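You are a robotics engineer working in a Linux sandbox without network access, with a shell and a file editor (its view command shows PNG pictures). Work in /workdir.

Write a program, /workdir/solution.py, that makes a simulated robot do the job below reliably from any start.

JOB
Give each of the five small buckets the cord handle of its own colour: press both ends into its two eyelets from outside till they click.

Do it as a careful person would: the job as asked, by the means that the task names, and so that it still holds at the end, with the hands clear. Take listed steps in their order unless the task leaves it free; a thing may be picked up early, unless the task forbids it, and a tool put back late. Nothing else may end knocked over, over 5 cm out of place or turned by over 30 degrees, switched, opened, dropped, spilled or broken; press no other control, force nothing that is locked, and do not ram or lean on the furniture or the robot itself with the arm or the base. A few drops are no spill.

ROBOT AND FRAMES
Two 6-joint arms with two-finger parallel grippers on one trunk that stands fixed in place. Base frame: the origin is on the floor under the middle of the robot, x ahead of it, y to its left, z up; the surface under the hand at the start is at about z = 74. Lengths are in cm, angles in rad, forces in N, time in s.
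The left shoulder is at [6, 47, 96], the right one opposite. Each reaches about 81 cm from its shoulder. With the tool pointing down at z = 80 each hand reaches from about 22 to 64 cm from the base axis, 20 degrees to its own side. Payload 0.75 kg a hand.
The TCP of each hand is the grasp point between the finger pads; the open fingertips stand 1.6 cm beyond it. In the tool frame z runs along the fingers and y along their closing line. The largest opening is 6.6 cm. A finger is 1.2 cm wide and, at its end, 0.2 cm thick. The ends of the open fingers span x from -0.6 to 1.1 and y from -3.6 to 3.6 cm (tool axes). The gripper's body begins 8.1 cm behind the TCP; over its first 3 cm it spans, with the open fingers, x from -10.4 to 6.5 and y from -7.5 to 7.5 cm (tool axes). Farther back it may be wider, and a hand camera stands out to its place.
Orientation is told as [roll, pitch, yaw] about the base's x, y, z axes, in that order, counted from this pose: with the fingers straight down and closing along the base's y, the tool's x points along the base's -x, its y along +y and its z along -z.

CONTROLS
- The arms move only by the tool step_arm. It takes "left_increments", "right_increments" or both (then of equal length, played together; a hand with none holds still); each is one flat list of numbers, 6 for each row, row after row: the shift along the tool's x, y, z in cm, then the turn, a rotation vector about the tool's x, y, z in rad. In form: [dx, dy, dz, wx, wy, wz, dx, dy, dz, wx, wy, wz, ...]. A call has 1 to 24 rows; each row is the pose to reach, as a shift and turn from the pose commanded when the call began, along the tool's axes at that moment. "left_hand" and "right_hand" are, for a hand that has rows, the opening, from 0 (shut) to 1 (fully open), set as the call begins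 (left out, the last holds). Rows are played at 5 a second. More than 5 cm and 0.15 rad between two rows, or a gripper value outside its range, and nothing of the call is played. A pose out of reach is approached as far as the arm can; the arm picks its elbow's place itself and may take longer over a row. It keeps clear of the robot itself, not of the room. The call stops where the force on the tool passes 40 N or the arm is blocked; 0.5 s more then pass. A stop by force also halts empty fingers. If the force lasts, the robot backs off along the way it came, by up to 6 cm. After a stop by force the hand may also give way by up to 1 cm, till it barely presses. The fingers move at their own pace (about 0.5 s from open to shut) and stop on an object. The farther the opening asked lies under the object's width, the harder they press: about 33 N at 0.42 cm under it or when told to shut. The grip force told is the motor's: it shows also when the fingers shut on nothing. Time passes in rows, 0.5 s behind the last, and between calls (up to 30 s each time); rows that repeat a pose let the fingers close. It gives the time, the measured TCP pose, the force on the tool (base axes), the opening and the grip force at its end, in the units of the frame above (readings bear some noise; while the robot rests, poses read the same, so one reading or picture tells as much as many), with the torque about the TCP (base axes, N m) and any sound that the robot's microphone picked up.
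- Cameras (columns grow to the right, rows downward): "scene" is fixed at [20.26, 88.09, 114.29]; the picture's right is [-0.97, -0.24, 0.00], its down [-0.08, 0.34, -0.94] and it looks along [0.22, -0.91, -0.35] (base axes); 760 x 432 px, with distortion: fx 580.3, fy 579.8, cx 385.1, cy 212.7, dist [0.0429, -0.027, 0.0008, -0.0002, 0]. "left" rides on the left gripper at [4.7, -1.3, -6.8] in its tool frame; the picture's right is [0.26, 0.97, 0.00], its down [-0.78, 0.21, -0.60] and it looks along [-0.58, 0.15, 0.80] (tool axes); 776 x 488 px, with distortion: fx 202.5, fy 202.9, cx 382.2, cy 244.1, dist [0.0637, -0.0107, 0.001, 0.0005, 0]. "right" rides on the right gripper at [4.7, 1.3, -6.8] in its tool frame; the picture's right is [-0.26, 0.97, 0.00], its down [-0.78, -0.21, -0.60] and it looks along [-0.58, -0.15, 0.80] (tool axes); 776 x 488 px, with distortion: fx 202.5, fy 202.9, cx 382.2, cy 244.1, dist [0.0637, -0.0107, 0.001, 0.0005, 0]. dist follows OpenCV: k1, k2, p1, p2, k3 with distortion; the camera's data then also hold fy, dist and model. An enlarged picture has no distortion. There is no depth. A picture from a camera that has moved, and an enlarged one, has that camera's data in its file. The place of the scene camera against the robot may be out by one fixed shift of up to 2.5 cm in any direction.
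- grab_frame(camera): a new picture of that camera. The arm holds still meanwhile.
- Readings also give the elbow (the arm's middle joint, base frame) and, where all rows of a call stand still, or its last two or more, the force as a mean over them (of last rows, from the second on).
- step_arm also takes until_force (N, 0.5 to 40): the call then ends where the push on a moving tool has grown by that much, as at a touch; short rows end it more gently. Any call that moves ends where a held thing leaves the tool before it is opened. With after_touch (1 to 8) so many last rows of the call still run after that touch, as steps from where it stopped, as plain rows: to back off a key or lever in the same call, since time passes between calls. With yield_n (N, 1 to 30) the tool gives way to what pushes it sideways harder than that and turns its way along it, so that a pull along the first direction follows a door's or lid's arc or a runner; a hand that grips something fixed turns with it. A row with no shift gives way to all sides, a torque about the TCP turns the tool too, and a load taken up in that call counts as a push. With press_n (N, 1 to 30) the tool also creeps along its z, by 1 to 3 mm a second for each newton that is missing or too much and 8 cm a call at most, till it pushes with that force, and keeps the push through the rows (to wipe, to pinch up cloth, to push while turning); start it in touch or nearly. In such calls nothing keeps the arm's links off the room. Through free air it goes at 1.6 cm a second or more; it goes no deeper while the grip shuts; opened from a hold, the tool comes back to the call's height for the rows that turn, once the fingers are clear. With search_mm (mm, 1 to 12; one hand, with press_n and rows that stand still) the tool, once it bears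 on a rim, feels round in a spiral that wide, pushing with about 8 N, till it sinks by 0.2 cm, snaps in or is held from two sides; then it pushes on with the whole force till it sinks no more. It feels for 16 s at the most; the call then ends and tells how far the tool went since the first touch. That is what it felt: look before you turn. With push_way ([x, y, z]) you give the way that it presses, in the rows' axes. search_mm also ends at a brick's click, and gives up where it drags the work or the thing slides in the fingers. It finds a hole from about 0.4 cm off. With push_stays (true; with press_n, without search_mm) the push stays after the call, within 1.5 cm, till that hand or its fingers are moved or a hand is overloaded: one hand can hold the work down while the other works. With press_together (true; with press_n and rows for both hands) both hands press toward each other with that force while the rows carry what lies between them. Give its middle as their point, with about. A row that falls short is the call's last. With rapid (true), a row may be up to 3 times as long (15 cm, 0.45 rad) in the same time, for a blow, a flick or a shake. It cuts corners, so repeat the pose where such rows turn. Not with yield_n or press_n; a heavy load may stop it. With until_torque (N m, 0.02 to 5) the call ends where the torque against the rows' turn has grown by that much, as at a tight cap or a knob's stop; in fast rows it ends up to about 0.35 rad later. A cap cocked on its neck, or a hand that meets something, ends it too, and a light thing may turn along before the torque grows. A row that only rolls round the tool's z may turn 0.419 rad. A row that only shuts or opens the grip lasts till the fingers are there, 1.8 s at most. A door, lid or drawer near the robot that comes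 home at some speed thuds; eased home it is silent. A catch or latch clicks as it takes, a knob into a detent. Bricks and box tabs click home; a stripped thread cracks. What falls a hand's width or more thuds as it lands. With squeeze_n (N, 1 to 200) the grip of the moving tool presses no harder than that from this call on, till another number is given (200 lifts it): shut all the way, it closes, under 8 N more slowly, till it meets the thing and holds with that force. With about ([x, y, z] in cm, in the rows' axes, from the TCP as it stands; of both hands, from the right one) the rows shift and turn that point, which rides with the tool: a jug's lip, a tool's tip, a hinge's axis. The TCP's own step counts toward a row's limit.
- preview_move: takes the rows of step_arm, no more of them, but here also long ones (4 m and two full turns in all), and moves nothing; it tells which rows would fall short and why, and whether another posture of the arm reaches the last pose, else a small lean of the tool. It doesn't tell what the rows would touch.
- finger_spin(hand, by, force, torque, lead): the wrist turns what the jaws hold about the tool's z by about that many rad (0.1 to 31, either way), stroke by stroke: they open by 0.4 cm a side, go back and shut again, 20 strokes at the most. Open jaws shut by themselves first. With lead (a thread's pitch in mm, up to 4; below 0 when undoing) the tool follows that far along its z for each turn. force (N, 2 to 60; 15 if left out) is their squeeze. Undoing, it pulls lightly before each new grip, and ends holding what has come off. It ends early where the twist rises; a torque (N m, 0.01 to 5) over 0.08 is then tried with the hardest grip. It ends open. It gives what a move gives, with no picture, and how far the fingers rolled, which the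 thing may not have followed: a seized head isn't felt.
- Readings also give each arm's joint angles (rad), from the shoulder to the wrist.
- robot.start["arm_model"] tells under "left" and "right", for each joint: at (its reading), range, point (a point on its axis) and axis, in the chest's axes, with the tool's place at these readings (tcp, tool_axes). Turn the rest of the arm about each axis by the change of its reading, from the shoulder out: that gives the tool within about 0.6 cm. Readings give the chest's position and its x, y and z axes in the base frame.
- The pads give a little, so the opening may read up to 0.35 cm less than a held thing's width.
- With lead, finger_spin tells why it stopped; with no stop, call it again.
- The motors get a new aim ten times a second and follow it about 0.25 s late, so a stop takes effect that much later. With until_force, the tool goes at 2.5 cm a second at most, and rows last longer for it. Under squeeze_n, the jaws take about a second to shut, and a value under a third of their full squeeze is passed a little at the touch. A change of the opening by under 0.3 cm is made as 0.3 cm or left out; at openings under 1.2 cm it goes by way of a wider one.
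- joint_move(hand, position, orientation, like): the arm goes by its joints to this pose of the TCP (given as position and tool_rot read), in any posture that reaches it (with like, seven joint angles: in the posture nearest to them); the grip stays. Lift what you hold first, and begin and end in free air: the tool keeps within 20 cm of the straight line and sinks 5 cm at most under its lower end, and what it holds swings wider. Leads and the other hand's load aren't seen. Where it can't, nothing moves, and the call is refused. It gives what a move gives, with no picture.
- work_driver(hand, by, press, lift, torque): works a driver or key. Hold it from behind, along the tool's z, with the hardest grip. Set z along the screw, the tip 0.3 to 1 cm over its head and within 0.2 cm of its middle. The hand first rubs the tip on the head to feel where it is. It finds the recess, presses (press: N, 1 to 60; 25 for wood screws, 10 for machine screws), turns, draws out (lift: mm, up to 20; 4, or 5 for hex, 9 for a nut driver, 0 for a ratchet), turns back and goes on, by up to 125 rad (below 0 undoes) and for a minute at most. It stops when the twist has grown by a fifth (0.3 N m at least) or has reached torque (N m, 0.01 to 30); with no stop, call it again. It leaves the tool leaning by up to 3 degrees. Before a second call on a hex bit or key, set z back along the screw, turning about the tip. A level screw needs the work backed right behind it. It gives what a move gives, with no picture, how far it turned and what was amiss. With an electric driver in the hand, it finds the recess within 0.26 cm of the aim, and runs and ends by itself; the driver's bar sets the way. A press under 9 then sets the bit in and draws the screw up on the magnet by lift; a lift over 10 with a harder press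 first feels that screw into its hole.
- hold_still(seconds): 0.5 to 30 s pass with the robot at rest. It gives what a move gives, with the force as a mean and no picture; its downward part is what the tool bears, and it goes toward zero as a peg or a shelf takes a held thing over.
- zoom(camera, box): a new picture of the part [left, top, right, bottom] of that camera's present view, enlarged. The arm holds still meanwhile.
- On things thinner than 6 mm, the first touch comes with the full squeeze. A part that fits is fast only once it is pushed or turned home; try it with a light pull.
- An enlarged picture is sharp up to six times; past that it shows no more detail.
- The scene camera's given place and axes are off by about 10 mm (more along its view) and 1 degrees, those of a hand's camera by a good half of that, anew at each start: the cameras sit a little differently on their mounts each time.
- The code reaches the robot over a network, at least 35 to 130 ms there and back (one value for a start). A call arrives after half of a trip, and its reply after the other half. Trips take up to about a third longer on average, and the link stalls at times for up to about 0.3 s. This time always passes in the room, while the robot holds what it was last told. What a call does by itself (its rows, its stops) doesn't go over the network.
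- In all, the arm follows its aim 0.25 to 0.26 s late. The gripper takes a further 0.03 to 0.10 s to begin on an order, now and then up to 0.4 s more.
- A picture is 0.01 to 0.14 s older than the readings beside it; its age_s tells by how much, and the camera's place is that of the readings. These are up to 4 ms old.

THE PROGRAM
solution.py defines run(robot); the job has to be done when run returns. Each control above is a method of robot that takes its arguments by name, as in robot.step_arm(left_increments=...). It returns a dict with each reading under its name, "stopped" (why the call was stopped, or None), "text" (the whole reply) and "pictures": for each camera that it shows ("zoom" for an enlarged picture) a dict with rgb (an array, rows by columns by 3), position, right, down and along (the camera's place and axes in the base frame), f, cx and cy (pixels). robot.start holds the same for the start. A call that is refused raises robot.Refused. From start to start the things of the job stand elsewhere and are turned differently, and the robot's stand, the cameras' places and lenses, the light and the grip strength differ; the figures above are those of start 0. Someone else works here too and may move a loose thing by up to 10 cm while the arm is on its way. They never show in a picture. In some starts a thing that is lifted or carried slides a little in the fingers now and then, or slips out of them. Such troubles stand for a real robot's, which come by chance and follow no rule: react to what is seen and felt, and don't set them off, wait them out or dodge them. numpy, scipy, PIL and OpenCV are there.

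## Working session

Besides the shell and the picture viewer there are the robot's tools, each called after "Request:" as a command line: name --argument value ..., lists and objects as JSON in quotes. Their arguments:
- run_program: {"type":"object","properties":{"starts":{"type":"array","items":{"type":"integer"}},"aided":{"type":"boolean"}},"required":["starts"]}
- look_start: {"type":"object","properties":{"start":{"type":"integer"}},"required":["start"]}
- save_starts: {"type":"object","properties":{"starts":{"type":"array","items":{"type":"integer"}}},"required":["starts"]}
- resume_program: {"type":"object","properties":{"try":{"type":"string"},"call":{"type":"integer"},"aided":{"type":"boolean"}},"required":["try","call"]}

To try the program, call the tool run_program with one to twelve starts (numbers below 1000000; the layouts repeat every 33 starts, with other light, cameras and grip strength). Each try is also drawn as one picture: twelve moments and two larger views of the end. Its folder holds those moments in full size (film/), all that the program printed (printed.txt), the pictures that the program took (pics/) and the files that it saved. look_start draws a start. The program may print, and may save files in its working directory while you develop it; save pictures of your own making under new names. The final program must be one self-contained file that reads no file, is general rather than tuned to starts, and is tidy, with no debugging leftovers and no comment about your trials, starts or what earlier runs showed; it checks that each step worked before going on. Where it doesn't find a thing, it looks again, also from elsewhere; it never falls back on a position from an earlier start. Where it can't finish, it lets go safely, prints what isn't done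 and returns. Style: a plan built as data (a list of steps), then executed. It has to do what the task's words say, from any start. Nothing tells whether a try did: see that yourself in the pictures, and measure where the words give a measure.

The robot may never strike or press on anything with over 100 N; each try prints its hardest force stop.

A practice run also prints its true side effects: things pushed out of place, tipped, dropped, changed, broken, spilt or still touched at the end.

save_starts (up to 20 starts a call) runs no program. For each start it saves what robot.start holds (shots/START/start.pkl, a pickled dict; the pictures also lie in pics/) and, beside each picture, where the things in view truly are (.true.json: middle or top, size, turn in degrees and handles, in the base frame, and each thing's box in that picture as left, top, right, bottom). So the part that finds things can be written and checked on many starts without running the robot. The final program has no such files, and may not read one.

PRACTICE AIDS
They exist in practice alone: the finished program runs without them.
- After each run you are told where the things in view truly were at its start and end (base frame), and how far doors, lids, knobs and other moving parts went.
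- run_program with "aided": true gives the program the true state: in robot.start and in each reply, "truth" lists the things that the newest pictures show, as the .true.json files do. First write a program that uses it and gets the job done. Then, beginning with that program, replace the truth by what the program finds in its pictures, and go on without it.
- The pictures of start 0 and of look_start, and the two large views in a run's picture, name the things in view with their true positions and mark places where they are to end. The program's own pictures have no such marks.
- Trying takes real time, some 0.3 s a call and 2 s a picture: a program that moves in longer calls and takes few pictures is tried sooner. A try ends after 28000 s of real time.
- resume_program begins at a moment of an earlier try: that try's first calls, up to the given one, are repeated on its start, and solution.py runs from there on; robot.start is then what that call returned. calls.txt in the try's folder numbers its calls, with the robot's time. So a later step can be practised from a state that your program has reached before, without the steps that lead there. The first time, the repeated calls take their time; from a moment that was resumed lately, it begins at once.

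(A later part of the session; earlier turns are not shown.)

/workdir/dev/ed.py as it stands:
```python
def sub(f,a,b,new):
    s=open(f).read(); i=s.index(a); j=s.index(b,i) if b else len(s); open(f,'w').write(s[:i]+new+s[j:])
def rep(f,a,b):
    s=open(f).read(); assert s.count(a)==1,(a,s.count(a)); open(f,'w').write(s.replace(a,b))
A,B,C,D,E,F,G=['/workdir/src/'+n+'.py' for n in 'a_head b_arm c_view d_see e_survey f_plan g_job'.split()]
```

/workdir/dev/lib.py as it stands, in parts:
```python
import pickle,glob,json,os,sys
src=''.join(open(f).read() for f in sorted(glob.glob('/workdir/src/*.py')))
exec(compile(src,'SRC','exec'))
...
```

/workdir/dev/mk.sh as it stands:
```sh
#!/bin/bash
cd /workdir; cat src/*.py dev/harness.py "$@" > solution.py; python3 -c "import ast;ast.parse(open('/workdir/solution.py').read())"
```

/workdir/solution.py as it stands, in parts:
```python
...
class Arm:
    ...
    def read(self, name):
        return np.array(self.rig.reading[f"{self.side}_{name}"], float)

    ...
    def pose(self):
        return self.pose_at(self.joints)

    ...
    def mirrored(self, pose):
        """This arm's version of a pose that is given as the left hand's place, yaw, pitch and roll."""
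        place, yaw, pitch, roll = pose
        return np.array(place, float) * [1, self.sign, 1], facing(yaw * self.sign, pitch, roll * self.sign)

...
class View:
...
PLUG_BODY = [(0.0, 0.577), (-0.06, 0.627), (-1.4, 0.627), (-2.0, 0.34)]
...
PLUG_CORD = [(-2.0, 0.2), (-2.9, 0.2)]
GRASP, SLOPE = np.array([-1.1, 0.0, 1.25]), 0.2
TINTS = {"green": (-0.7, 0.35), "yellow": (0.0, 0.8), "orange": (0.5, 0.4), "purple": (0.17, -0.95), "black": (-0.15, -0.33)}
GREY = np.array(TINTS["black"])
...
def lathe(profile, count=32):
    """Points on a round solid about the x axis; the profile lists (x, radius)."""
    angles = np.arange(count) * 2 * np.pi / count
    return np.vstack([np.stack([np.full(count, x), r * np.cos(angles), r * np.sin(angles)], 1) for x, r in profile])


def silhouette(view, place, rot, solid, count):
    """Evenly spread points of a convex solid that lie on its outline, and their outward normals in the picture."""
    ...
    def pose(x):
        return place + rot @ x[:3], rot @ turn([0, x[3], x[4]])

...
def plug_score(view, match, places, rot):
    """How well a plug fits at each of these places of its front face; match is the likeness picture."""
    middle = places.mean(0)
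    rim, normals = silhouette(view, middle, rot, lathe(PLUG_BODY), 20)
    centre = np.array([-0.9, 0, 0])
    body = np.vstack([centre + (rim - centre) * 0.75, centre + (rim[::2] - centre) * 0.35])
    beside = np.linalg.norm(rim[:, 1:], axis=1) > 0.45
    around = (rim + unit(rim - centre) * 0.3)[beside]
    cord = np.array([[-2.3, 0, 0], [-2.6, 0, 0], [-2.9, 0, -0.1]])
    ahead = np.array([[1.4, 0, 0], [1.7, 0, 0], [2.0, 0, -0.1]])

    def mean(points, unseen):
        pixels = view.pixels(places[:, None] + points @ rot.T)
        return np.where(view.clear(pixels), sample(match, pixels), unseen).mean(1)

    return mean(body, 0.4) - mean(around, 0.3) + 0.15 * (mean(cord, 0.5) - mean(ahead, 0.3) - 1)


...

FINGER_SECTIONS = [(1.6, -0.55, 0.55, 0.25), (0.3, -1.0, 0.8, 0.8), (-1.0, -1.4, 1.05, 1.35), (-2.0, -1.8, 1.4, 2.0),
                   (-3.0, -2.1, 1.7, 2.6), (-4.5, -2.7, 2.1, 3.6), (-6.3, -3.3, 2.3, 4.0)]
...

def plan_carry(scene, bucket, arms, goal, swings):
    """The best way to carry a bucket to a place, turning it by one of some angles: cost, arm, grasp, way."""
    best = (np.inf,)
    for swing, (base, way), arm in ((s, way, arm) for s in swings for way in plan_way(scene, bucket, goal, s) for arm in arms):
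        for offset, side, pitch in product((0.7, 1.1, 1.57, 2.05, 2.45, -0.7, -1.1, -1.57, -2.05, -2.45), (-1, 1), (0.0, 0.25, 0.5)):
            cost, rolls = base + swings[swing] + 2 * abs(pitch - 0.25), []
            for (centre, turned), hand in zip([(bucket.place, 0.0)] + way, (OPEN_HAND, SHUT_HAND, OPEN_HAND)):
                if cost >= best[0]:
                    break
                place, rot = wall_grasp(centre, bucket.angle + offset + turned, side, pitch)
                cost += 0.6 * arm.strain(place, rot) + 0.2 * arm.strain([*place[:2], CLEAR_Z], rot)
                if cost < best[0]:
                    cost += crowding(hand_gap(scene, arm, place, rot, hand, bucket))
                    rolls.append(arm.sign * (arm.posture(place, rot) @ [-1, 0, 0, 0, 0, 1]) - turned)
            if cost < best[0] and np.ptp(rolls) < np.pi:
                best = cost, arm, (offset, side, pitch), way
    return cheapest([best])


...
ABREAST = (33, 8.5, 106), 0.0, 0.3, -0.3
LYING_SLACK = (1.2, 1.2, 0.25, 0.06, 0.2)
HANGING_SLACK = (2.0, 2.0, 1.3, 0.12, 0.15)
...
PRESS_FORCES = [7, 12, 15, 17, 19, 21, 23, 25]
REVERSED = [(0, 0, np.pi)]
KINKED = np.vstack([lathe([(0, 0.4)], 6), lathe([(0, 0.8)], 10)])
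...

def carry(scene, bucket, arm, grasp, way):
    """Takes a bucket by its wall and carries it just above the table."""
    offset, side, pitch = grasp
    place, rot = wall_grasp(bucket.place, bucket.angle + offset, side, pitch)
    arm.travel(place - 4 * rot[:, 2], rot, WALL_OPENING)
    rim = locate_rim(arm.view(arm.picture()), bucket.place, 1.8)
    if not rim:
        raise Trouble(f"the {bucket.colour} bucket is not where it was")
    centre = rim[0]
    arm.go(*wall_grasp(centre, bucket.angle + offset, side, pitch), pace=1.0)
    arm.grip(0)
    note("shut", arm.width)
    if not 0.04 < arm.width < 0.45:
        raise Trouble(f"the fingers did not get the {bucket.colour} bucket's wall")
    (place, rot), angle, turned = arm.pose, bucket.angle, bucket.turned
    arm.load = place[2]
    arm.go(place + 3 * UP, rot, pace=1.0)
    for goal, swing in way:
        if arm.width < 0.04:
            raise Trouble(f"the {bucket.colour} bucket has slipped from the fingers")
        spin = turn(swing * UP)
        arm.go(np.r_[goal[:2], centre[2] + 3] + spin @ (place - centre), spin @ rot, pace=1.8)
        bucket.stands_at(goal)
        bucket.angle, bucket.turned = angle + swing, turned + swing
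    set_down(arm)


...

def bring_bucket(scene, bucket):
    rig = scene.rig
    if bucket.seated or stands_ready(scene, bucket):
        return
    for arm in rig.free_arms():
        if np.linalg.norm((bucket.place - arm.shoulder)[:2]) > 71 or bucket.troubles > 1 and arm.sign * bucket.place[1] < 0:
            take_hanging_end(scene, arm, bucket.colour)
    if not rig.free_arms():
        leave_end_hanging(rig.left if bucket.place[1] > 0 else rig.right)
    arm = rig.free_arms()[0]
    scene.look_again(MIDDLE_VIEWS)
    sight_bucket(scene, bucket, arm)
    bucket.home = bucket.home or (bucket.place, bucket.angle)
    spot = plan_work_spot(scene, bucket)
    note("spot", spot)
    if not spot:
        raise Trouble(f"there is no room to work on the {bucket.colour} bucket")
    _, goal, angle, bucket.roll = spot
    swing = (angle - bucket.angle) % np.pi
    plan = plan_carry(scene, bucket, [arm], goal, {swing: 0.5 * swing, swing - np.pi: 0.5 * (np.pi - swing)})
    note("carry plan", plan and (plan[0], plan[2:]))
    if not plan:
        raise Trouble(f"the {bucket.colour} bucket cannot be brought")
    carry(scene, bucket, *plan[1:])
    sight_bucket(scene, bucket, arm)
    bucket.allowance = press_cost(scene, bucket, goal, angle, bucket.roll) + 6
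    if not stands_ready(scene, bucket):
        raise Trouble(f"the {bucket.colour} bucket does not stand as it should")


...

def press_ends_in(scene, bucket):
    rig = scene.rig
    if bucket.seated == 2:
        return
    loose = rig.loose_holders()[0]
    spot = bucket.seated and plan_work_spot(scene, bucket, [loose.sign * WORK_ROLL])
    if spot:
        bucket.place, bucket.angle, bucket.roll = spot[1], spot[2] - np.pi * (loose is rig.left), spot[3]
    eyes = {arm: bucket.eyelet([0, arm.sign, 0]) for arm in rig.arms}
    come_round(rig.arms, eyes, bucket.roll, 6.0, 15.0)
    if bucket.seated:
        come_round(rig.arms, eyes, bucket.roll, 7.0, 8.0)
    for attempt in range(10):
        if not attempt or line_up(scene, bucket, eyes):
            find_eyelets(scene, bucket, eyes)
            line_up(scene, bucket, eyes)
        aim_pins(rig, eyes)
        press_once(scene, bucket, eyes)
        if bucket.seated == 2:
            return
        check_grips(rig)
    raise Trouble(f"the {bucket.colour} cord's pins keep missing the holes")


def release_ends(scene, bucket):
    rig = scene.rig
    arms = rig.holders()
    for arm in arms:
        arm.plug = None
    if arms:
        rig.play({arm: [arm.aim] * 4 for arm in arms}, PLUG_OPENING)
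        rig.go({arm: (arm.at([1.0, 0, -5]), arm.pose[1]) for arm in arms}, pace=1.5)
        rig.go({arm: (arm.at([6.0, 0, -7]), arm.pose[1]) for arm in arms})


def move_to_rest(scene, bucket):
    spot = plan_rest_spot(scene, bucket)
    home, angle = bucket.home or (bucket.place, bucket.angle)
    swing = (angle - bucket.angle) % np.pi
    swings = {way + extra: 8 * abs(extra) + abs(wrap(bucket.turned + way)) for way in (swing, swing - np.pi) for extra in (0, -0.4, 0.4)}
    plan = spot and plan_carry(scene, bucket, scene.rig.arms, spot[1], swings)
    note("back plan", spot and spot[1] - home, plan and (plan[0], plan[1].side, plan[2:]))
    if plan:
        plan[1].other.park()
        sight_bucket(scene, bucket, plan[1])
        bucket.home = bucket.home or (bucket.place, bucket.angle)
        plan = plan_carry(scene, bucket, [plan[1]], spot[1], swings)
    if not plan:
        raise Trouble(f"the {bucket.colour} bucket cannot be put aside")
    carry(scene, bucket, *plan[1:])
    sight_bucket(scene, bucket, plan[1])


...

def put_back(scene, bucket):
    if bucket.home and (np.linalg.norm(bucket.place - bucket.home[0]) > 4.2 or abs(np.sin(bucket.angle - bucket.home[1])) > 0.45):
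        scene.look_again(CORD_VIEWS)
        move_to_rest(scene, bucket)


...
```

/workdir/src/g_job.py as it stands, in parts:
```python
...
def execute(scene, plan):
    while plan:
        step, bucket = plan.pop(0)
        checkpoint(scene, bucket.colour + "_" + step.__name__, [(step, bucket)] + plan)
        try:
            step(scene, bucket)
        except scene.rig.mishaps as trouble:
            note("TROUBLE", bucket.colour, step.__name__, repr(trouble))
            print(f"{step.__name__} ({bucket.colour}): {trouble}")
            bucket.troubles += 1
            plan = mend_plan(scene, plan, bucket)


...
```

```bash
cd /workdir && cd dev && python3 - <<'E'
from ed import *
rep(G,'''            print(f"{step.__name__} ({bucket.colour}): {trouble}")
''','''            print(f"Setback with the {bucket.colour} handle in {step.__name__}: {trouble}")
''')
E
cd .. && cat > dev/final.py <<'E'
import re,ast,glob,builtins
DOC='''"""Gives each of five small buckets the cord handle of its own colour.

The hand cameras first calibrate the arms and map the table. The plan is then a list of (step, bucket): pick up the
cord by one end, bring the bucket to a free spot, take a plug into each hand, press both into the eyelets from outside
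till they click, let go and put the bucket back. Each step checks its result and raises Trouble if it failed; the plan
is then mended. Lengths are in cm, angles in rad and forces in N. A plug's or an eyelet's x axis is its axis of symmetry.
"""
'''
TITLES={'a':None,'b':'Arms','c':'Cameras','d':'Finding things in pictures','e':'The map of the table','f':'Choosing grasps, places and ways','g':'The steps of the job'}
out=DOC
for f in sorted(glob.glob('/workdir/src/*.py')):
    lines=[l for l in open(f).read().split('\n') if not re.search(r'\bnote\(|\bcheckpoint\(|# DEV',l)]
    t=TITLES[f.split('/')[-1][0]]
    out+=(f'\n\n# ---- {t} ----\n\n' if t else '')+'\n'.join(lines).strip('\n')+'\n'
out=out.replace('\n\n\nSTEPS = ','\n\n\n# ---- The plan ----\n\nSTEPS = ')
tree=ast.parse(out)
open('/workdir/solution.py','w').write(out)
# unused-name checks
loads={n.id for n in ast.walk(tree) if isinstance(n,ast.Name) and isinstance(n.ctx,ast.Load)}
attrs={n.attr for n in ast.walk(tree) if isinstance(n,ast.Attribute) and isinstance(n.ctx,ast.Load)}
top=set()
for n in tree.body:
    if isinstance(n,(ast.FunctionDef,ast.ClassDef)): top.add(n.name)
    elif isinstance(n,(ast.Import,ast.ImportFrom)): top|={a.asname or a.name for a in n.names}
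    elif isinstance(n,ast.Assign): top|={m.id for t in n.targets for m in ast.walk(t) if isinstance(m,ast.Name)}
print('unused top',top-loads-{'run'})
stores={n.id for n in ast.walk(tree) if isinstance(n,ast.Name) and isinstance(n.ctx,ast.Store)}|{n.arg for n in ast.walk(tree) if isinstance(n,ast.arg)}|{n.name for n in ast.walk(tree) if isinstance(n,(ast.FunctionDef,ast.ExceptHandler))}
print('undefined',loads-stores-top-set(dir(builtins)))
for c in tree.body:
    if isinstance(c,ast.ClassDef):
        for m in c.body:
            if isinstance(m,ast.FunctionDef) and m.name not in attrs and not m.name.startswith('__'): print('unused method',c.name,m.name)
print('attrs never read',{n.attr for n in ast.walk(tree) if isinstance(n,ast.Attribute) and isinstance(n.ctx,ast.Store)}-attrs)
for fn in ast.walk(tree):
    if isinstance(fn,ast.FunctionDef):
        l={n.id for n in ast.walk(fn) if isinstance(n,ast.Name) and isinstance(n.ctx,ast.Load)}
        s={n.id for n in ast.walk(fn) if isinstance(n,ast.Name) and isinstance(n.ctx,ast.Store)}|{a.arg for a in fn.args.args}
        if s-l-{'_'}: print('unused in',fn.name,s-l-{'_'})
print(len(out.split('\n')),'lines; longest',max(map(len,out.split('\n'))))
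E
python3 dev/final.py; sed -n 1,75p solution.py; tail -75 solution.py
```

```text
unused top set()
undefined set()
attrs never read set()
unused in find_rims {'layer'}
unused in plug_score {'normals'}
unused in carry {'scene'}
unused in release_ends {'bucket'}
unused in move_to_rest {'home'}
unused in map_buckets {'vote'}
1853 lines; longest 156
"""Gives each of five small buckets the cord handle of its own colour.

The hand cameras first calibrate the arms and map the table. The plan is then a list of (step, bucket): pick up the
cord by one end, bring the bucket to a free spot, take a plug into each hand, press both into the eyelets from outside
till they click, let go and put the bucket back. Each step checks its result and raises Trouble if it failed; the plan
is then mended. Lengths are in cm, angles in rad and forces in N. A plug's or an eyelet's x axis is its axis of symmetry.
"""
from contextlib import suppress
from functools import cached_property
from itertools import product

import cv2
import numpy as np
from scipy import ndimage
from scipy.cluster.hierarchy import fcluster, linkage
from scipy.optimize import least_squares, linear_sum_assignment
from scipy.spatial.distance import cdist
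from scipy.spatial.transform import Rotation

UP = np.array([0.0, 0.0, 1.0])
FINGERS_DOWN = np.diag([-1.0, 1.0, -1.0])


def unit(v):
    v = np.asarray(v, float)
    return v / np.maximum(np.linalg.norm(v, axis=-1, keepdims=True), 1e-9)


def turn(rotvec):
    return cv2.Rodrigues(np.asarray(rotvec, float))[0]


def turn_of(matrix):
    return Rotation.from_matrix(matrix).as_rotvec()


def wrap(angle):
    return (angle + np.pi) % (2 * np.pi) - np.pi


def heading(angle):
    return np.array([np.cos(angle), np.sin(angle), 0.0])


def bearing(v):
    return float(np.arctan2(v[1], v[0]))


def facing(yaw, pitch=0.0, roll=0.0):
    """Tool axes with the camera looking along yaw; pitch swings the fingertips that way."""
    return turn([0, 0, yaw]) @ turn([roll, 0, 0]) @ turn([0, -pitch, 0]) @ FINGERS_DOWN


# ---- Arms ----

CLEAR_Z, HANGING_Z = 93.0, 121.0
PARKED = (30, 42, 102), 0.0, 0.0, 0.0
WAITING = (35, 38, 125), np.pi / 2, -0.2, -0.8


class Trouble(Exception):
    """A step did not work out."""


class Arm:
    """One arm with its hand camera. Poses are true ones: the readings, corrected by `bias`."""

    JOINTS = [0, 1, 3, 4, 5, 6]
    WITHOUT_SHOULDER, WITHOUT_WRIST = [1, 0, 1, 1, 1, 1], [1, 1, 1, 0, 0, 0]
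    WIDE = 6.6
    GIVE = np.array([6.6, 3.0, 2.8, 12.8, 6.1, 15.0]) / 1e5
    SAG = np.array([0.0, 3.6, 1.1, 10.0, 6.5, 0.0]) / 1e4

    def __init__(self, rig, side):
        self.rig, self.side = rig, side
            let_go(arm)
    if bucket.seated == 2 or bucket.seated and rig.holders() == rig.loose_holders():
        release_ends(scene, bucket)
    if len(rig.holders()) == 2:
        hold_abreast(rig)
    else:
        bucket.taken = bool(rig.holders() or bucket.seated)
        for arm in rig.free_arms() + rig.holders():
            arm.park()
        scene.look_again(varied(BUCKET_VIEWS + CORD_VIEWS + (SIDE_VIEWS if bucket.troubles > 1 else []), bucket.troubles))


# ---- The plan ----

STEPS = [make_room, pick_cord, bring_bucket, take_both_ends, press_ends_in, release_ends, put_back]
MOST_TROUBLES = 9


def make_plan(scene):
    """All steps for each bucket, beginning with the cords that are easiest to get at; buckets that stood aside go home last."""
    def difficulty(bucket):
        plan = plan_pick(scene, bucket)
        return plan[0] + 0.2 * abs(plan[2][0][1]) if plan else np.inf

    buckets = sorted(scene.buckets, key=difficulty)
    return [(step, bucket) for bucket in buckets for step in STEPS] + [(put_back, bucket) for bucket in buckets]


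def mend_plan(scene, plan, bucket):
    """The plan after a trouble: this bucket's steps again, at once or after the others', or none if it is given up."""
    others = [entry for entry in plan if entry[1] is not bucket]
    again = [(step, bucket) for step in STEPS]
    if bucket.troubles > MOST_TROUBLES + 2:
        return [] if scene.rig.holders() else others
    if bucket.troubles > MOST_TROUBLES:
        return [(step, bucket) for step in (recover, lay_down, put_back)] + others
    if scene.rig.holders() and not bucket.seated and bucket.troubles % 4 == 0:
        return [(step, bucket) for step in (recover, lay_down, recover)] + again + others
    if scene.rig.holders() or bucket.troubles % 2:
        return [(recover, bucket)] + again + others
    return [(recover, bucket)] + others + again


def execute(scene, plan):
    while plan:
        step, bucket = plan.pop(0)
        try:
            step(scene, bucket)
        except scene.rig.mishaps as trouble:
            print(f"Setback with the {bucket.colour} handle in {step.__name__}: {trouble}")
            bucket.troubles += 1
            plan = mend_plan(scene, plan, bucket)


def wind_up(scene):
    """Lets go, takes both hands clear and tells what is not done."""
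    for arm in scene.rig.arms:
        with suppress(*scene.rig.mishaps):
            if arm.plug or arm.load:
                let_go(arm)
            arm.park()
    for bucket in scene.buckets:
        if bucket.seated < 2:
            print(f"Not done: the {bucket.colour} bucket's handle has {bucket.seated} of its 2 ends in.")


def run(robot):
    cv2.setNumThreads(1)
    scene = Scene(Rig(robot))
    for attempt in range(3):
        with suppress(*scene.rig.mishaps):
            scene.survey(attempt)
            execute(scene, make_plan(scene))
            break
    wind_up(scene)
```

```bash
cd /workdir/dev && python3 - <<'E'
from ed import *
rep(D,'''    rim, normals = silhouette(view, middle, rot, lathe(PLUG_BODY), 20)
''','''    rim = silhouette(view, middle, rot, lathe(PLUG_BODY), 20)[0]
''')
s=open(G).read().replace('def carry(scene, bucket,','def carry(bucket,').replace('    carry(scene, bucket,','    carry(bucket,'); open(G,'w').write(s)
rep(G,'''    home, angle = bucket.home or (bucket.place, bucket.angle)
    swing = (angle - bucket.angle) % np.pi
''','''    swing = (bucket.home[1] - bucket.angle) % np.pi if bucket.home else 0.0
''')
rep(G,'spot and spot[1] - home,','spot and bucket.home and spot[1] - bucket.home[0],')
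rep(B,'''    GIVE = np.array([6.6, 3.0, 2.8, 12.8, 6.1, 15.0]) / 1e5
    SAG = np.array([0.0, 3.6, 1.1, 10.0, 6.5, 0.0]) / 1e4
''','''    GIVE = np.array([6.6, 3.0, 2.8, 12.8, 6.1, 15.0]) / 1e5  # rad that each joint yields per N cm
    SAG = np.array([0.0, 3.6, 1.1, 10.0, 6.5, 0.0]) / 1e4  # rad that it sinks per cm of the hand's lever
''')
rep(B,'''PARKED = (30, 42, 102), 0.0, 0.0, 0.0
''','''# Fixed poses are the left hand's place, yaw, pitch and roll; the right hand mirrors them.
PARKED = (30, 42, 102), 0.0, 0.0, 0.0
''')
rep(B,'''        """This arm's version of a pose that is given as the left hand's place, yaw, pitch and roll."""
''','''        """This arm's version of a fixed pose."""
''')
rep(D,'''GRASP, SLOPE = np.array([-1.1, 0.0, 1.25]), 0.2
TINTS =''','''GRASP, SLOPE = np.array([-1.1, 0.0, 1.25]), 0.2  # a held plug's front face in tool axes, and how far its pin dips
# Colours are tints, counted from that of the table.
TINTS =''')
rep(F,'''FINGER_SECTIONS =''','''# A section of a finger is its z, its least and greatest x, and its thickness.
FINGER_SECTIONS =''')
rep(G,'''def bring_bucket(scene, bucket):
''','''def bring_bucket(scene, bucket):
    """The free hand stands the bucket where both hands can get at its eyelets, while the other holds the cord up."""
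''')
rep(G,'''def press_ends_in(scene, bucket):
''','''def press_ends_in(scene, bucket):
    """Presses the plugs into the eyelets from outside; each hand holds the bucket against the other's push."""
''')
rep(G,'''def release_ends(scene, bucket):
''','''def release_ends(scene, bucket):
    """Opens the fingers and draws the hands away from the plugs."""
''')
rep(G,'''def move_to_rest(scene, bucket):
''','''def move_to_rest(scene, bucket):
    """Carries a bucket as near to its home as the cords that still lie about allow."""
''')
rep(G,'''def put_back(scene, bucket):
''','''def put_back(scene, bucket):
    """Returns a bucket that was moved to where it stood, turned as it was."""
''')
rep(G,'''LYING_SLACK = ''','''# A slack is the expected error of a plug along its x, y, z and about its y and z.
LYING_SLACK = ''')
rep(G,'''REVERSED = ''','''# Other turns of a plug that are worth trying, as rotation vectors.
REVERSED = ''')
E
cd .. && python3 dev/final.py && cp solution.py dev/final_v1.py && python3 -c "import solution" && grep -n "open(\|pickle\|truth\|import os" solution.py; rm -rf __pycache__
```

```text
unused top set()
undefined set()
attrs never read set()
unused in find_rims {'layer'}
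unused in release_ends {'bucket'}
unused in map_buckets {'vote'}
1862 lines; longest 156
```

Request:
run_program --starts '[200,201,202,203,204,205,206,207,208,209,210,211]'

```text
start 200: the program ran to its end; ended at 1056 s after 651 calls; force stops 0; side effects: none; picture: runs/043_start200/film.png
truly, at the start (base frame, cm): cord handle middle [30.8, 1.7, 74.3]; cord end middle [22.7, -2.8, 74.6], turned -20.0 degrees; cord end middle [27.2, -4.4, 74.6], turned 158.0 degrees; cord handle middle [27.7, -15.9, 74.3]; cord end middle [26.9, -24.6, 74.6], turned 13.0 degrees; cord end middle [31.6, -23.7, 74.6], turned -171.0 degrees; cord handle middle [35.1, 11.8, 74.3]; cord end middle [30.3, 19.0, 74.6], turned 20.0 degrees; cord end middle [34.9, 20.5, 74.6], turned -164.0 degrees; cord handle middle [30.0, 27.8, 74.3]; cord end middle [30.5, 36.5, 74.6], turned -18.0 degrees; cord end middle [35.0, 34.9, 74.6], turned 159.0 degrees; cord handle middle [23.2, 3.9, 74.3]; cord end middle [24.7, 12.5, 74.6], turned -27.0 degrees; cord end middle [29.2, 10.2, 74.6], turned 153.0 degrees; small bucket middle [53.2, 23.1, 79.4], turned -79.0 degrees
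truly, at the end (base frame, cm): cord handle middle [52.6, 39.7, 79.6]; cord end middle [45.0, 38.8, 83.1], turned 119.0 degrees; cord handle middle [53.0, 24.8, 79.1]; cord end middle [60.0, 24.6, 83.2], turned -71.0 degrees; cord end middle [47.4, 20.3, 83.2], turned -71.0 degrees; cord handle middle [47.4, 5.2, 79.4]; cord end middle [40.3, 7.1, 83.2], turned -81.0 degrees; cord end middle [53.5, 9.1, 83.2], turned -82.0 degrees; cord handle middle [53.0, -7.9, 79.1]; cord end middle [46.6, -10.6, 83.2], turned 91.0 degrees; cord end middle [59.8, -10.4, 83.2], turned 92.0 degrees; cord handle middle [52.4, -27.5, 79.1]; cord end middle [59.2, -29.0, 83.2], turned -123.0 degrees; cord end middle [48.2, -21.7, 83.2], turned 56.0 degrees; small bucket middle [50.9, 42.1, 79.5], turned -61.0 degrees; small bucket middle [53.7, -25.4, 79.4], turned -123.0 degrees

start 201: the program ran to its end; ended at 1780 s after 1085 calls; force stops 0; side effects: treat yellow tipped; picture: runs/043_start201/film.png
truly, at the start (base frame, cm): cord handle middle [32.2, 7.9, 74.3]; cord end middle [29.6, 0.0, 74.6], turned -17.0 degrees; cord end middle [34.9, -0.8, 74.6], turned 10.0 degrees; cord handle middle [28.9, -21.4, 74.3]; cord end middle [28.1, -30.0, 74.6], turned 13.0 degrees; cord end middle [32.8, -29.1, 74.6], turned -172.0 degrees; cord handle middle [29.0, 16.0, 74.5]; cord end middle [29.6, 24.3, 74.6], turned -24.0 degrees; cord end middle [35.7, 16.6, 74.6], turned -140.0 degrees; cord handle middle [32.4, 51.0, 74.3]; cord end middle [30.0, 59.3, 74.6], turned 2.0 degrees; cord end middle [34.8, 59.3, 74.6], turned 178.0 degrees; cord handle middle [22.9, 7.9, 74.3]; cord end middle [24.7, 17.3, 74.6], turned -26.0 degrees; cord end middle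 [28.3, 13.4, 74.6], turned 160.0 degrees; small bucket middle [47.7, -4.1, 79.4], turned -73.0 degrees
truly, at the end (base frame, cm): cord handle middle [44.6, 49.8, 79.2]; cord end middle [51.5, 47.7, 83.2], turned -85.0 degrees; cord end middle [38.2, 46.6, 83.2], turned -86.0 degrees; cord handle middle [49.4, 24.8, 79.3]; cord end middle [56.4, 26.6, 83.2], turned -99.0 degrees; cord end middle [43.3, 28.8, 83.2], turned 81.0 degrees; cord handle middle [46.9, 9.8, 79.6]; cord end middle [40.3, 13.3, 83.2], turned -93.0 degrees; cord end middle [53.6, 12.6, 83.2], turned -93.0 degrees; cord handle middle [23.5, -17.1, 74.3]; cord end middle [30.6, -17.4, 74.6], turned 151.0 degrees; cord end middle [28.1, -18.6, 74.6], turned -174.0 degrees; cord handle middle [44.0, -24.2, 80.0]; cord end middle [38.5, -19.2, 83.2], turned -107.0 degrees; small bucket middle [44.9, 47.2, 79.4], turned -85.0 degrees; small bucket middle [49.9, 27.7, 79.4], turned -99.0 degrees
Setback with the yellow handle in take_both_ends: the yellow cord's end is not where it was
Setback with the yellow handle in press_ends_in: an eyelet of the yellow bucket was not found
Setback with the yellow handle in bring_bucket: the yellow bucket is not where it was
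Setback with the yellow handle in bring_bucket: the yellow bucket is not where it was
Setback with the yellow handle in bring_bucket: the yellow bucket is not where it was
Setback with the yellow handle in bring_bucket: the yellow bucket is not where it was
Setback with the yellow handle in bring_bucket: the yellow bucket is not where it was
Setback with the yellow handle in bring_bucket: the yellow bucket is not where it was
Setback with the yellow handle in bring_bucket: the yellow bucket is not where it was
Setback with the yellow handle in bring_bucket: the yellow bucket is not where it was
Setback with the yellow handle in put_back: the yellow bucket is not where it was
Setback with the yellow handle in put_back: the yellow bucket is not where it was
Not done: the yellow bucket's handle has 0 of its 2 ends in.

start 202: the program ran to its end; ended at 1109 s after 765 calls; force stops 0; side effects: none; picture: runs/043_start202/film.png
truly, at the start (base frame, cm): cord handle middle [36.7, -4.7, 74.3]; cord end middle [33.2, -12.7, 74.6], turned 171.0 degrees; cord end middle [38.1, -13.3, 74.6], turned -8.0 degrees; cord handle middle [43.7, -32.5, 74.3]; cord end middle [42.5, -39.8, 74.6], turned -14.0 degrees; cord end middle [47.0, -41.1, 74.6], turned 165.0 degrees; cord handle middle [39.6, 13.9, 74.3]; cord end middle [33.0, 19.7, 74.6], turned 35.0 degrees; cord end middle [37.1, 22.3, 74.6], turned -149.0 degrees; cord handle middle [40.7, 38.2, 74.3]; cord end middle [34.0, 43.8, 74.6], turned 37.0 degrees; cord end middle [38.0, 46.5, 74.6], turned -148.0 degrees; cord handle middle [29.9, -0.6, 74.3]; cord end middle [33.9, 6.9, 74.6], turned -32.0 degrees; cord end middle [37.5, 3.8, 74.6], turned -43.0 degrees; small bucket middle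 [54.6, -9.7, 79.4], turned -93.0 degrees
truly, at the end (base frame, cm): cord handle middle [50.1, 46.2, 79.4]; cord end middle [46.4, 39.9, 83.2], turned -52.0 degrees; cord end middle [57.1, 47.7, 83.2], turned -54.0 degrees; cord handle middle [57.7, 27.2, 79.6]; cord end middle [64.8, 26.3, 83.2], turned -75.0 degrees; cord end middle [52.0, 22.7, 83.2], turned 104.0 degrees; cord handle middle [52.1, 5.6, 79.3]; cord end middle [58.4, 9.2, 83.2], turned -82.0 degrees; cord end middle [45.3, 7.4, 83.2], turned -83.0 degrees; cord handle middle [55.5, -7.0, 79.2]; cord end middle [48.5, -8.6, 83.2], turned 80.0 degrees; cord handle middle [54.9, -24.2, 79.4]; cord end middle [61.9, -26.4, 83.2], turned 96.0 degrees; cord end middle [48.6, -27.8, 83.2], turned 95.0 degrees; small bucket middle [51.8, 43.8, 79.4], turned -54.0 degrees; small bucket middle [55.3, -27.1, 79.4], turned -84.0 degrees
Setback with the black handle in pick_cord: the black cord's end points the other way

start 203: the program ran to its end; ended at 943 s after 600 calls; force stops 0; side effects: none; picture: runs/043_start203/film.png
truly, at the start (base frame, cm): cord handle middle [35.1, -16.4, 74.3]; cord end middle [35.6, -25.0, 74.6], turned 22.0 degrees; cord end middle [40.1, -23.4, 74.6], turned -163.0 degrees; cord handle middle [28.5, -35.0, 74.3]; cord end middle [30.5, -43.5, 74.6], turned 31.0 degrees; cord end middle [34.7, -41.2, 74.6], turned -153.0 degrees; cord handle middle [36.4, 17.9, 74.3]; cord end middle [34.1, 25.9, 74.6], turned 172.0 degrees; cord end middle [37.7, 26.6, 74.6], turned -172.0 degrees; cord handle middle [29.7, 27.2, 74.3]; cord end middle [27.7, 35.7, 74.6], turned -3.0 degrees; cord end middle [32.6, 35.4, 74.6], turned 177.0 degrees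; cord handle middle [40.5, -6.6, 74.3]; cord end middle [36.1, 0.9, 74.6], turned 17.0 degrees; cord end middle [40.7, 2.1, 74.6], turned -168.0 degrees; small bucket middle [51.5, -11.2, 79.4], turned -88.0 degrees
truly, at the end (base frame, cm): cord handle middle [42.8, 42.6, 79.3]; cord end middle [38.8, 36.6, 83.2], turned -57.0 degrees; cord end middle [49.9, 43.8, 83.2], turned -57.0 degrees; cord handle middle [52.5, 20.3, 79.2]; cord end middle [48.2, 26.0, 83.3], turned 57.0 degrees; cord handle middle [51.8, 5.3, 79.2]; cord end middle [58.1, 2.0, 83.2], turned 87.0 degrees; cord end middle [44.9, 3.1, 83.2], turned 86.0 degrees; cord handle middle [51.6, -8.4, 79.4]; cord end middle [58.2, -11.1, 83.2], turned -112.0 degrees; cord end middle [44.9, -11.4, 83.3], turned 91.0 degrees; cord handle middle [52.1, -37.0, 79.4]; cord end middle [46.5, -32.6, 83.7], turned -106.0 degrees; small bucket middle [44.3, 40.2, 79.4], turned -57.0 degrees; small bucket middle [52.7, -34.3, 79.6], turned -106.0 degrees; small bucket middle [53.9, 22.5, 79.5], turned -122.0 degrees

start 204: the program ran to its end; ended at 974 s after 617 calls; force stops 0; side effects: none; picture: runs/043_start204/film.png
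truly, at the start (base frame, cm): cord handle middle [38.9, -8.3, 74.3]; cord end middle [36.3, -16.6, 74.6], turned 1.0 degrees; cord end middle [41.1, -16.7, 74.6], turned 177.0 degrees; cord handle middle [28.8, -34.8, 74.3]; cord end middle [30.9, -43.3, 74.6], turned 32.0 degrees; cord end middle [35.0, -40.9, 74.6], turned -152.0 degrees; cord handle middle [39.2, 9.4, 74.3]; cord end middle [37.0, 17.8, 74.6], turned 1.0 degrees; cord end middle [41.8, 17.7, 74.6], turned 176.0 degrees; cord handle middle [36.3, 24.6, 74.3]; cord end middle [38.3, 33.1, 74.6], turned -27.0 degrees; cord end middle [42.5, 30.8, 74.6], turned 149.0 degrees; cord handle middle [28.0, -9.7, 74.3]; cord end middle [29.8, -1.1, 74.6], turned -25.0 degrees; cord end middle [34.0, -3.4, 74.6], turned 150.0 degrees; small bucket middle [53.0, 20.3, 79.4], turned -93.0 degrees
truly, at the end (base frame, cm): cord handle middle [53.5, 35.8, 79.3]; cord end middle [60.4, 37.8, 83.2], turned -97.0 degrees; cord end middle [47.2, 39.4, 83.2], turned 83.0 degrees; cord handle middle [53.8, 17.4, 79.4]; cord end middle [60.2, 20.7, 83.2], turned -83.0 degrees; cord end middle [47.0, 19.9, 83.2], turned 94.0 degrees; cord handle middle [51.9, 5.8, 79.3]; cord end middle [45.2, 3.1, 83.2], turned 88.0 degrees; cord handle middle [52.2, -9.7, 79.3]; cord end middle [59.2, -11.8, 83.2], turned 97.0 degrees; cord handle middle [42.8, -32.5, 79.4]; cord end middle [36.9, -28.3, 83.5], turned -106.0 degrees; cord end middle [49.9, -31.0, 83.2], turned -104.0 degrees; small bucket middle [43.3, -29.7, 79.5], turned -102.0 degrees; small bucket middle [53.8, 38.6, 79.4], turned -97.0 degrees; small bucket middle [53.6, 20.3, 79.4], turned -86.0 degrees

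start 205: the program ran to its end; ended at 978 s after 637 calls; force stops 0; side effects: none; picture: runs/043_start205/film.png
truly, at the start (base frame, cm): cord handle middle [41.9, -3.9, 74.3]; cord end middle [36.6, -10.8, 74.6], turned -20.0 degrees; cord end middle [41.0, -12.6, 74.6], turned 156.0 degrees; cord handle middle [49.9, -34.4, 74.3]; cord end middle [45.9, -42.2, 74.6], turned -9.0 degrees; cord end middle [50.6, -43.1, 74.6], turned 167.0 degrees; cord handle middle [38.6, 15.1, 74.3]; cord end middle [35.4, 23.1, 74.6], turned 8.0 degrees; cord end middle [40.2, 23.6, 74.6], turned -177.0 degrees; cord handle middle [40.3, 25.8, 74.3]; cord end middle [33.9, 31.6, 74.6], turned 34.0 degrees; cord end middle [38.0, 34.2, 74.6], turned -151.0 degrees; cord handle middle [35.3, 3.7, 74.3]; cord end middle [34.4, 12.3, 74.6], turned -7.0 degrees; cord end middle [39.1, 11.5, 74.6], turned 168.0 degrees; small bucket middle [56.7, 17.5, 79.4], turned -94.0 degrees
truly, at the end (base frame, cm): cord handle middle [56.5, 32.1, 79.4]; cord end middle [63.5, 33.8, 83.2], turned -99.0 degrees; cord end middle [50.5, 36.0, 83.2], turned 81.0 degrees; cord handle middle [57.0, 14.4, 79.3]; cord end middle [63.6, 17.0, 83.2], turned -92.0 degrees; cord handle middle [57.2, -0.4, 79.8]; cord end middle [50.3, 1.6, 83.2], turned -80.0 degrees; cord end middle [63.4, 3.8, 83.2], turned -80.0 degrees; cord handle middle [56.1, -7.7, 79.6]; cord end middle [63.0, -10.2, 83.2], turned 96.0 degrees; cord end middle [49.8, -11.5, 83.2], turned 96.0 degrees; cord end middle [55.9, -26.3, 83.2], turned 73.0 degrees; small bucket middle [57.0, 34.9, 79.4], turned -100.0 degrees; small bucket middle [62.3, -28.1, 79.4], turned -106.0 degrees; small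 bucket middle [57.0, 17.2, 79.4], turned -91.0 degrees

start 206: the program ran to its end; ended at 953 s after 612 calls; force stops 0; side effects: none; picture: runs/043_start206/film.png
truly, at the start (base frame, cm): cord handle middle [39.4, -11.7, 74.3]; cord end middle [34.4, -18.8, 74.6], turned -19.0 degrees; cord end middle [38.9, -20.4, 74.6], turned -153.0 degrees; cord handle middle [31.1, -27.2, 74.2]; cord end middle [32.8, -35.8, 74.6], turned -152.0 degrees; cord end middle [37.1, -33.6, 74.6], turned -152.0 degrees; cord handle middle [42.7, 9.4, 74.3]; cord end middle [39.7, 17.5, 74.6], turned 7.0 degrees; cord end middle [44.5, 17.9, 74.6], turned -178.0 degrees; cord handle middle [37.9, 36.0, 74.3]; cord end middle [34.2, 42.9, 74.6], turned 30.0 degrees; cord end middle [38.4, 45.2, 74.6], turned -155.0 degrees; cord handle middle [40.3, -13.1, 74.3]; cord end middle [39.4, -4.4, 74.6], turned -11.0 degrees; cord end middle [44.3, -5.3, 74.6], turned 169.0 degrees; small bucket middle [55.2, 14.1, 79.4], turned -91.0 degrees
truly, at the end (base frame, cm): cord handle middle [47.6, 34.8, 79.3]; cord end middle [41.3, 31.3, 83.2], turned 96.0 degrees; cord end middle [54.5, 32.7, 83.2], turned -84.0 degrees; cord handle middle [56.1, 11.8, 79.1]; cord end middle [49.4, 13.7, 83.2], turned 96.0 degrees; cord end middle [62.6, 15.0, 83.2], turned -84.0 degrees; cord handle middle [57.1, 0.6, 79.3]; cord end middle [63.6, -2.6, 83.2], turned 88.0 degrees; cord end middle [50.4, -2.0, 83.2], turned 87.0 degrees; cord handle middle [55.9, -16.8, 79.4]; cord end middle [50.3, -21.4, 83.3], turned 107.0 degrees; cord handle middle [50.4, -39.7, 79.2]; cord end middle [56.8, -42.6, 83.2], turned -136.0 degrees; cord end middle [47.7, -33.0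, 83.2], turned -136.0 degrees; small bucket middle [47.9, 32.0, 79.4], turned -84.0 degrees; small bucket middle [52.3, -37.8, 79.4], turned -136.0 degrees

start 207: the program ran to its end; ended at 1110 s after 762 calls; force stops 0; side effects: none; picture: runs/043_start207/film.png
truly, at the start (base frame, cm): cord handle middle [42.5, -4.4, 74.3]; cord end middle [41.1, -12.7, 74.6], turned 179.0 degrees; cord end middle [46.0, -12.5, 74.6], turned 2.0 degrees; cord handle middle [43.6, -21.0, 74.3]; cord end middle [40.1, -29.0, 74.6], turned -8.0 degrees; cord end middle [44.7, -29.6, 74.6], turned 172.0 degrees; cord handle middle [43.5, 4.5, 74.3]; cord end middle [37.9, 10.8, 74.6], turned 31.0 degrees; cord end middle [42.2, 13.5, 74.6], turned 21.0 degrees; cord handle middle [32.0, 34.1, 74.3]; cord end middle [32.8, 42.8, 74.6], turned -21.0 degrees; cord end middle [37.4, 41.0, 74.6], turned 158.0 degrees; cord handle middle [36.9, -6.1, 74.3]; cord end middle [32.4, 1.3, 74.6], turned 15.0 degrees; cord end middle [37.0, 2.5, 74.6], turned 15.0 degrees; small bucket middle [56.3, 14.9, 79.4], turned -106.0 degrees
truly, at the end (base frame, cm): cord handle middle [54.1, 37.5, 79.6]; cord end middle [49.5, 31.8, 83.2], turned -64.0 degrees; cord end middle [61.5, 37.5, 83.2], turned -64.0 degrees; cord handle middle [56.6, 12.3, 79.5]; cord end middle [63.6, 14.1, 83.2], turned -96.0 degrees; cord end middle [50.5, 16.2, 83.4], turned 80.0 degrees; cord handle middle [57.2, 0.7, 79.3]; cord end middle [63.8, -2.1, 83.2], turned -89.0 degrees; cord end middle [50.5, -2.2, 83.2], turned 91.0 degrees; cord handle middle [59.3, -17.0, 79.1]; cord end middle [52.5, -19.3, 83.2], turned 86.0 degrees; cord end middle [65.8, -20.0, 83.2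], turned 86.0 degrees; cord handle middle [69.1, -31.8, 79.3]; cord end middle [61.9, -32.2, 83.2], turned 70.0 degrees; small bucket middle [55.5, 34.6, 79.4], turned -64.0 degrees; small bucket middle [59.1, -19.7, 79.4], turned -93.0 degrees

start 208: the program ran to its end; ended at 1152 s after 763 calls; force stops 0; side effects: none; picture: runs/043_start208/film.png
truly, at the start (base frame, cm): cord handle middle [33.2, -12.1, 74.2]; cord end middle [35.0, -20.5, 74.7], turned 34.0 degrees; cord end middle [39.6, -18.4, 74.6], turned 27.0 degrees; cord handle middle [38.6, -18.7, 74.7]; cord end middle [32.0, -16.7, 74.6], turned -72.0 degrees; cord end middle [40.2, -27.5, 74.6], turned 13.0 degrees; cord handle middle [50.8, 8.0, 74.2]; cord end middle [52.2, 14.7, 74.6], turned 2.0 degrees; cord end middle [57.0, 14.9, 74.6], turned 152.0 degrees; cord handle middle [35.8, 28.3, 74.3]; cord end middle [34.4, 36.9, 74.6], turned -5.0 degrees; cord end middle [39.2, 36.3, 74.6], turned 170.0 degrees; cord handle middle [36.5, -3.5, 74.3]; cord end middle [33.5, 4.6, 74.6], turned 8.0 degrees; cord end middle [38.3, 5.0, 74.6], turned -179.0 degrees; small bucket middle [55.6, -11.7, 79.4], turned -89.0 degrees
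truly, at the end (base frame, cm): cord handle middle [49.2, 42.3, 79.3]; cord end middle [46.2, 35.7, 83.2], turned -48.0 degrees; cord end middle [56.0, 44.7, 83.2], turned -47.0 degrees; cord handle middle [58.5, 21.9, 79.2]; cord end middle [52.6, 25.6, 83.2], turned -101.0 degrees; cord handle middle [57.2, -0.2, 80.3]; cord end middle [49.9, 2.3, 83.2], turned -83.0 degrees; cord end middle [63.1, 4.0, 83.2], turned -83.0 degrees; cord handle middle [56.7, -8.8, 79.3]; cord end middle [62.9, -12.4, 83.2], turned -96.0 degrees; cord end middle [49.7, -11.0, 83.2], turned 83.0 degrees; cord handle middle [59.5, -25.8, 79.9]; cord end middle [66.3, -28.5, 83.2], turned 94.0 degrees; cord end middle [53.1, -29.6, 83.2], turned 94.0 degrees; small bucket middle [51.1, 40.2, 79.4], turned -47.0 degrees; small bucket middle [59.7, -29.0, 79.4], turned -86.0 degrees
Setback with the black handle in pick_cord: the black cord's end points the other way
Setback with the orange handle in bring_bucket: the orange bucket cannot be brought
Setback with the orange handle in bring_bucket: the orange bucket cannot be brought

start 209: the program ran to its end; ended at 1195 s after 759 calls; force stops 0; side effects: none; picture: runs/043_start209/film.png
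truly, at the start (base frame, cm): cord handle middle [32.9, -24.8, 74.3]; cord end middle [26.5, -30.7, 74.6], turned 149.0 degrees; cord end middle [30.8, -33.2, 74.6], turned 148.0 degrees; cord handle middle [28.2, -37.7, 74.3]; cord end middle [29.1, -46.4, 74.6], turned 21.0 degrees; cord end middle [33.4, -44.7, 74.6], turned -159.0 degrees; cord handle middle [25.1, 5.0, 74.3]; cord end middle [27.6, 13.4, 74.6], turned -30.0 degrees; cord end middle [31.7, 10.8, 74.6], turned 145.0 degrees; cord handle middle [37.3, 15.3, 74.3]; cord end middle [33.3, 23.0, 74.6], turned 13.0 degrees; cord end middle [38.0, 24.0, 74.6], turned -171.0 degrees; cord handle middle [31.2, -8.0, 74.3]; cord end middle [24.7, -2.2, 74.6], turned 35.0 degrees; cord end middle [28.7, 0.4, 74.6], turned -150.0 degrees; small bucket middle [49.3, 10.2, 79.4], turned -124.0 degrees
truly, at the end (base frame, cm): cord handle middle [53.0, 31.9, 79.2]; cord end middle [60.0, 30.3, 83.2], turned -81.0 degrees; cord end middle [46.9, 28.1, 83.2], turned -80.0 degrees; cord handle middle [47.8, 7.5, 79.7]; cord end middle [55.1, 6.6, 83.2], turned 57.0 degrees; cord end middle [43.9, 13.8, 83.2], turned 57.0 degrees; cord handle middle [46.7, -4.7, 79.1]; cord end middle [40.1, -7.1, 83.2], turned 90.0 degrees; cord end middle [53.3, -7.2, 83.2], turned -90.0 degrees; cord handle middle [51.2, -25.0, 79.3]; cord end middle [44.3, -22.6, 83.2], turned -86.0 degrees; cord end middle [57.5, -21.6, 83.2], turned -86.0 degrees; cord handle middle [47.1, -45.8, 79.1]; cord end middle [42.0, -40.9, 83.2], turned -113.0 degrees; small bucket middle [48.1, -43.4, 79.4], turned -113.0 degrees; small bucket middle [53.4, 29.2, 79.4], turned -80.0 degrees

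start 210: the program ran to its end; ended at 1566 s after 1083 calls; force stops 0; side effects: none; picture: runs/043_start210/film.png
truly, at the start (base frame, cm): cord handle middle [40.0, -14.6, 74.3]; cord end middle [35.7, -22.1, 74.6], turned -12.0 degrees; cord end middle [40.4, -23.3, 74.6], turned 164.0 degrees; cord handle middle [37.5, -39.6, 74.3]; cord end middle [37.4, -48.3, 74.6], turned 17.0 degrees; cord end middle [42.0, -47.1, 74.6], turned -167.0 degrees; cord handle middle [36.5, 3.5, 74.3]; cord end middle [32.1, 10.0, 74.6], turned 32.0 degrees; cord end middle [36.2, 12.6, 74.6], turned -148.0 degrees; cord handle middle [27.8, 27.4, 74.3]; cord end middle [25.1, 35.7, 74.6], turned 5.0 degrees; cord end middle [29.9, 35.9, 74.6], turned -180.0 degrees; cord handle middle [24.0, -10.9, 74.3]; cord end middle [21.7, -2.4, 74.6], turned 1.0 degrees; cord end middle [26.5, -2.5, 74.6], turned 177.0 degrees; small bucket middle [46.8, -35.3, 79.4], turned -80.0 degrees
truly, at the end (base frame, cm): cord handle middle [41.3, 33.1, 79.4]; cord end middle [36.9, 27.2, 83.2], turned -47.0 degrees; cord end middle [48.5, 34.1, 83.2], turned -59.0 degrees; cord handle middle [51.5, 13.1, 79.4]; cord end middle [47.0, 18.6, 83.2], turned 55.0 degrees; cord handle middle [47.2, 1.0, 80.1]; cord end middle [40.4, -1.9, 83.2], turned 87.0 degrees; cord handle middle [54.5, -14.5, 79.4]; cord end middle [61.5, -16.1, 83.5], turned 99.0 degrees; cord end middle [48.4, -18.6, 83.2], turned 100.0 degrees; cord handle middle [46.3, -32.4, 79.4]; cord end middle [40.4, -36.1, 83.2], turned 99.0 degrees; cord end middle [53.5, -34.1, 83.2], turned 99.0 degrees; small bucket middle [42.8, 30.7, 79.4], turned -59.0 degrees; small bucket middle [46.9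, -35.1, 79.4], turned -81.0 degrees; small bucket middle [52.7, 15.2, 79.4], turned -120.0 degrees
Setback with the purple handle in press_ends_in: the plug has shifted in the right hand
Setback with the purple handle in press_ends_in: an eyelet of the purple bucket was not found
Setback with the purple handle in press_ends_in: an eyelet of the purple bucket was not found
Setback with the black handle in press_ends_in: the plug has shifted in the right hand
Setback with the black handle in press_ends_in: an eyelet of the black bucket was not found
Setback with the black handle in press_ends_in: the plug has shifted in the right hand
Setback with the black handle in press_ends_in: the plug has shifted in the right hand

start 211: the program ran to its end; ended at 977 s after 626 calls; force stops 0; side effects: none; picture: runs/043_start211/film.png
truly, at the start (base frame, cm): cord handle middle [37.5, -10.6, 74.4]; cord end middle [31.0, -13.0, 74.6], turned 175.0 degrees; cord end middle [36.2, -12.7, 74.7], turned -163.0 degrees; cord handle middle [33.9, -26.0, 74.3]; cord end middle [33.3, -34.7, 74.6], turned 14.0 degrees; cord end middle [38.0, -33.7, 74.6], turned -170.0 degrees; cord handle middle [39.2, 9.3, 74.3]; cord end middle [36.3, 17.5, 74.6], turned 6.0 degrees; cord end middle [41.1, 17.8, 74.6], turned -179.0 degrees; cord handle middle [34.4, 43.1, 74.3]; cord end middle [35.8, 51.7, 74.6], turned -23.0 degrees; cord end middle [40.1, 49.7, 74.6], turned 153.0 degrees; cord handle middle [38.9, -9.0, 74.3]; cord end middle [32.7, -3.6, 74.6], turned -154.0 degrees; cord end middle [35.9, -0.5, 74.6], turned 35.0 degrees; small bucket middle [50.2, 20.1, 79.4], turned -90.0 degrees
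truly, at the end (base frame, cm): cord handle middle [49.4, 41.8, 80.5]; cord end middle [46.2, 35.4, 83.2], turned 142.0 degrees; cord end middle [55.9, 44.5, 83.2], turned -45.0 degrees; cord handle middle [52.4, 19.1, 79.3]; cord end middle [59.1, 21.5, 83.2], turned -92.0 degrees; cord end middle [45.9, 22.3, 83.2], turned 86.0 degrees; cord handle middle [51.2, 5.6, 79.3]; cord end middle [58.1, 3.7, 83.2], turned 99.0 degrees; cord end middle [45.0, 1.8, 83.2], turned 98.0 degrees; cord handle middle [52.9, -9.2, 79.4]; cord end middle [59.7, -12.0, 83.2], turned 92.0 degrees; cord end middle [46.4, -12.4, 83.2], turned 92.0 degrees; cord handle middle [59.3, -31.0, 79.7]; cord end middle [54.1, -36.0, 83.2], turned -71.0 degrees; cord end middle [66.6, -31.7, 83.2], turned -71.0 degrees; small bucket middle [51.0, 39.9, 79.4], turned -46.0 degrees
Setback with the black handle in pick_cord: the black cord's end points the other way
```

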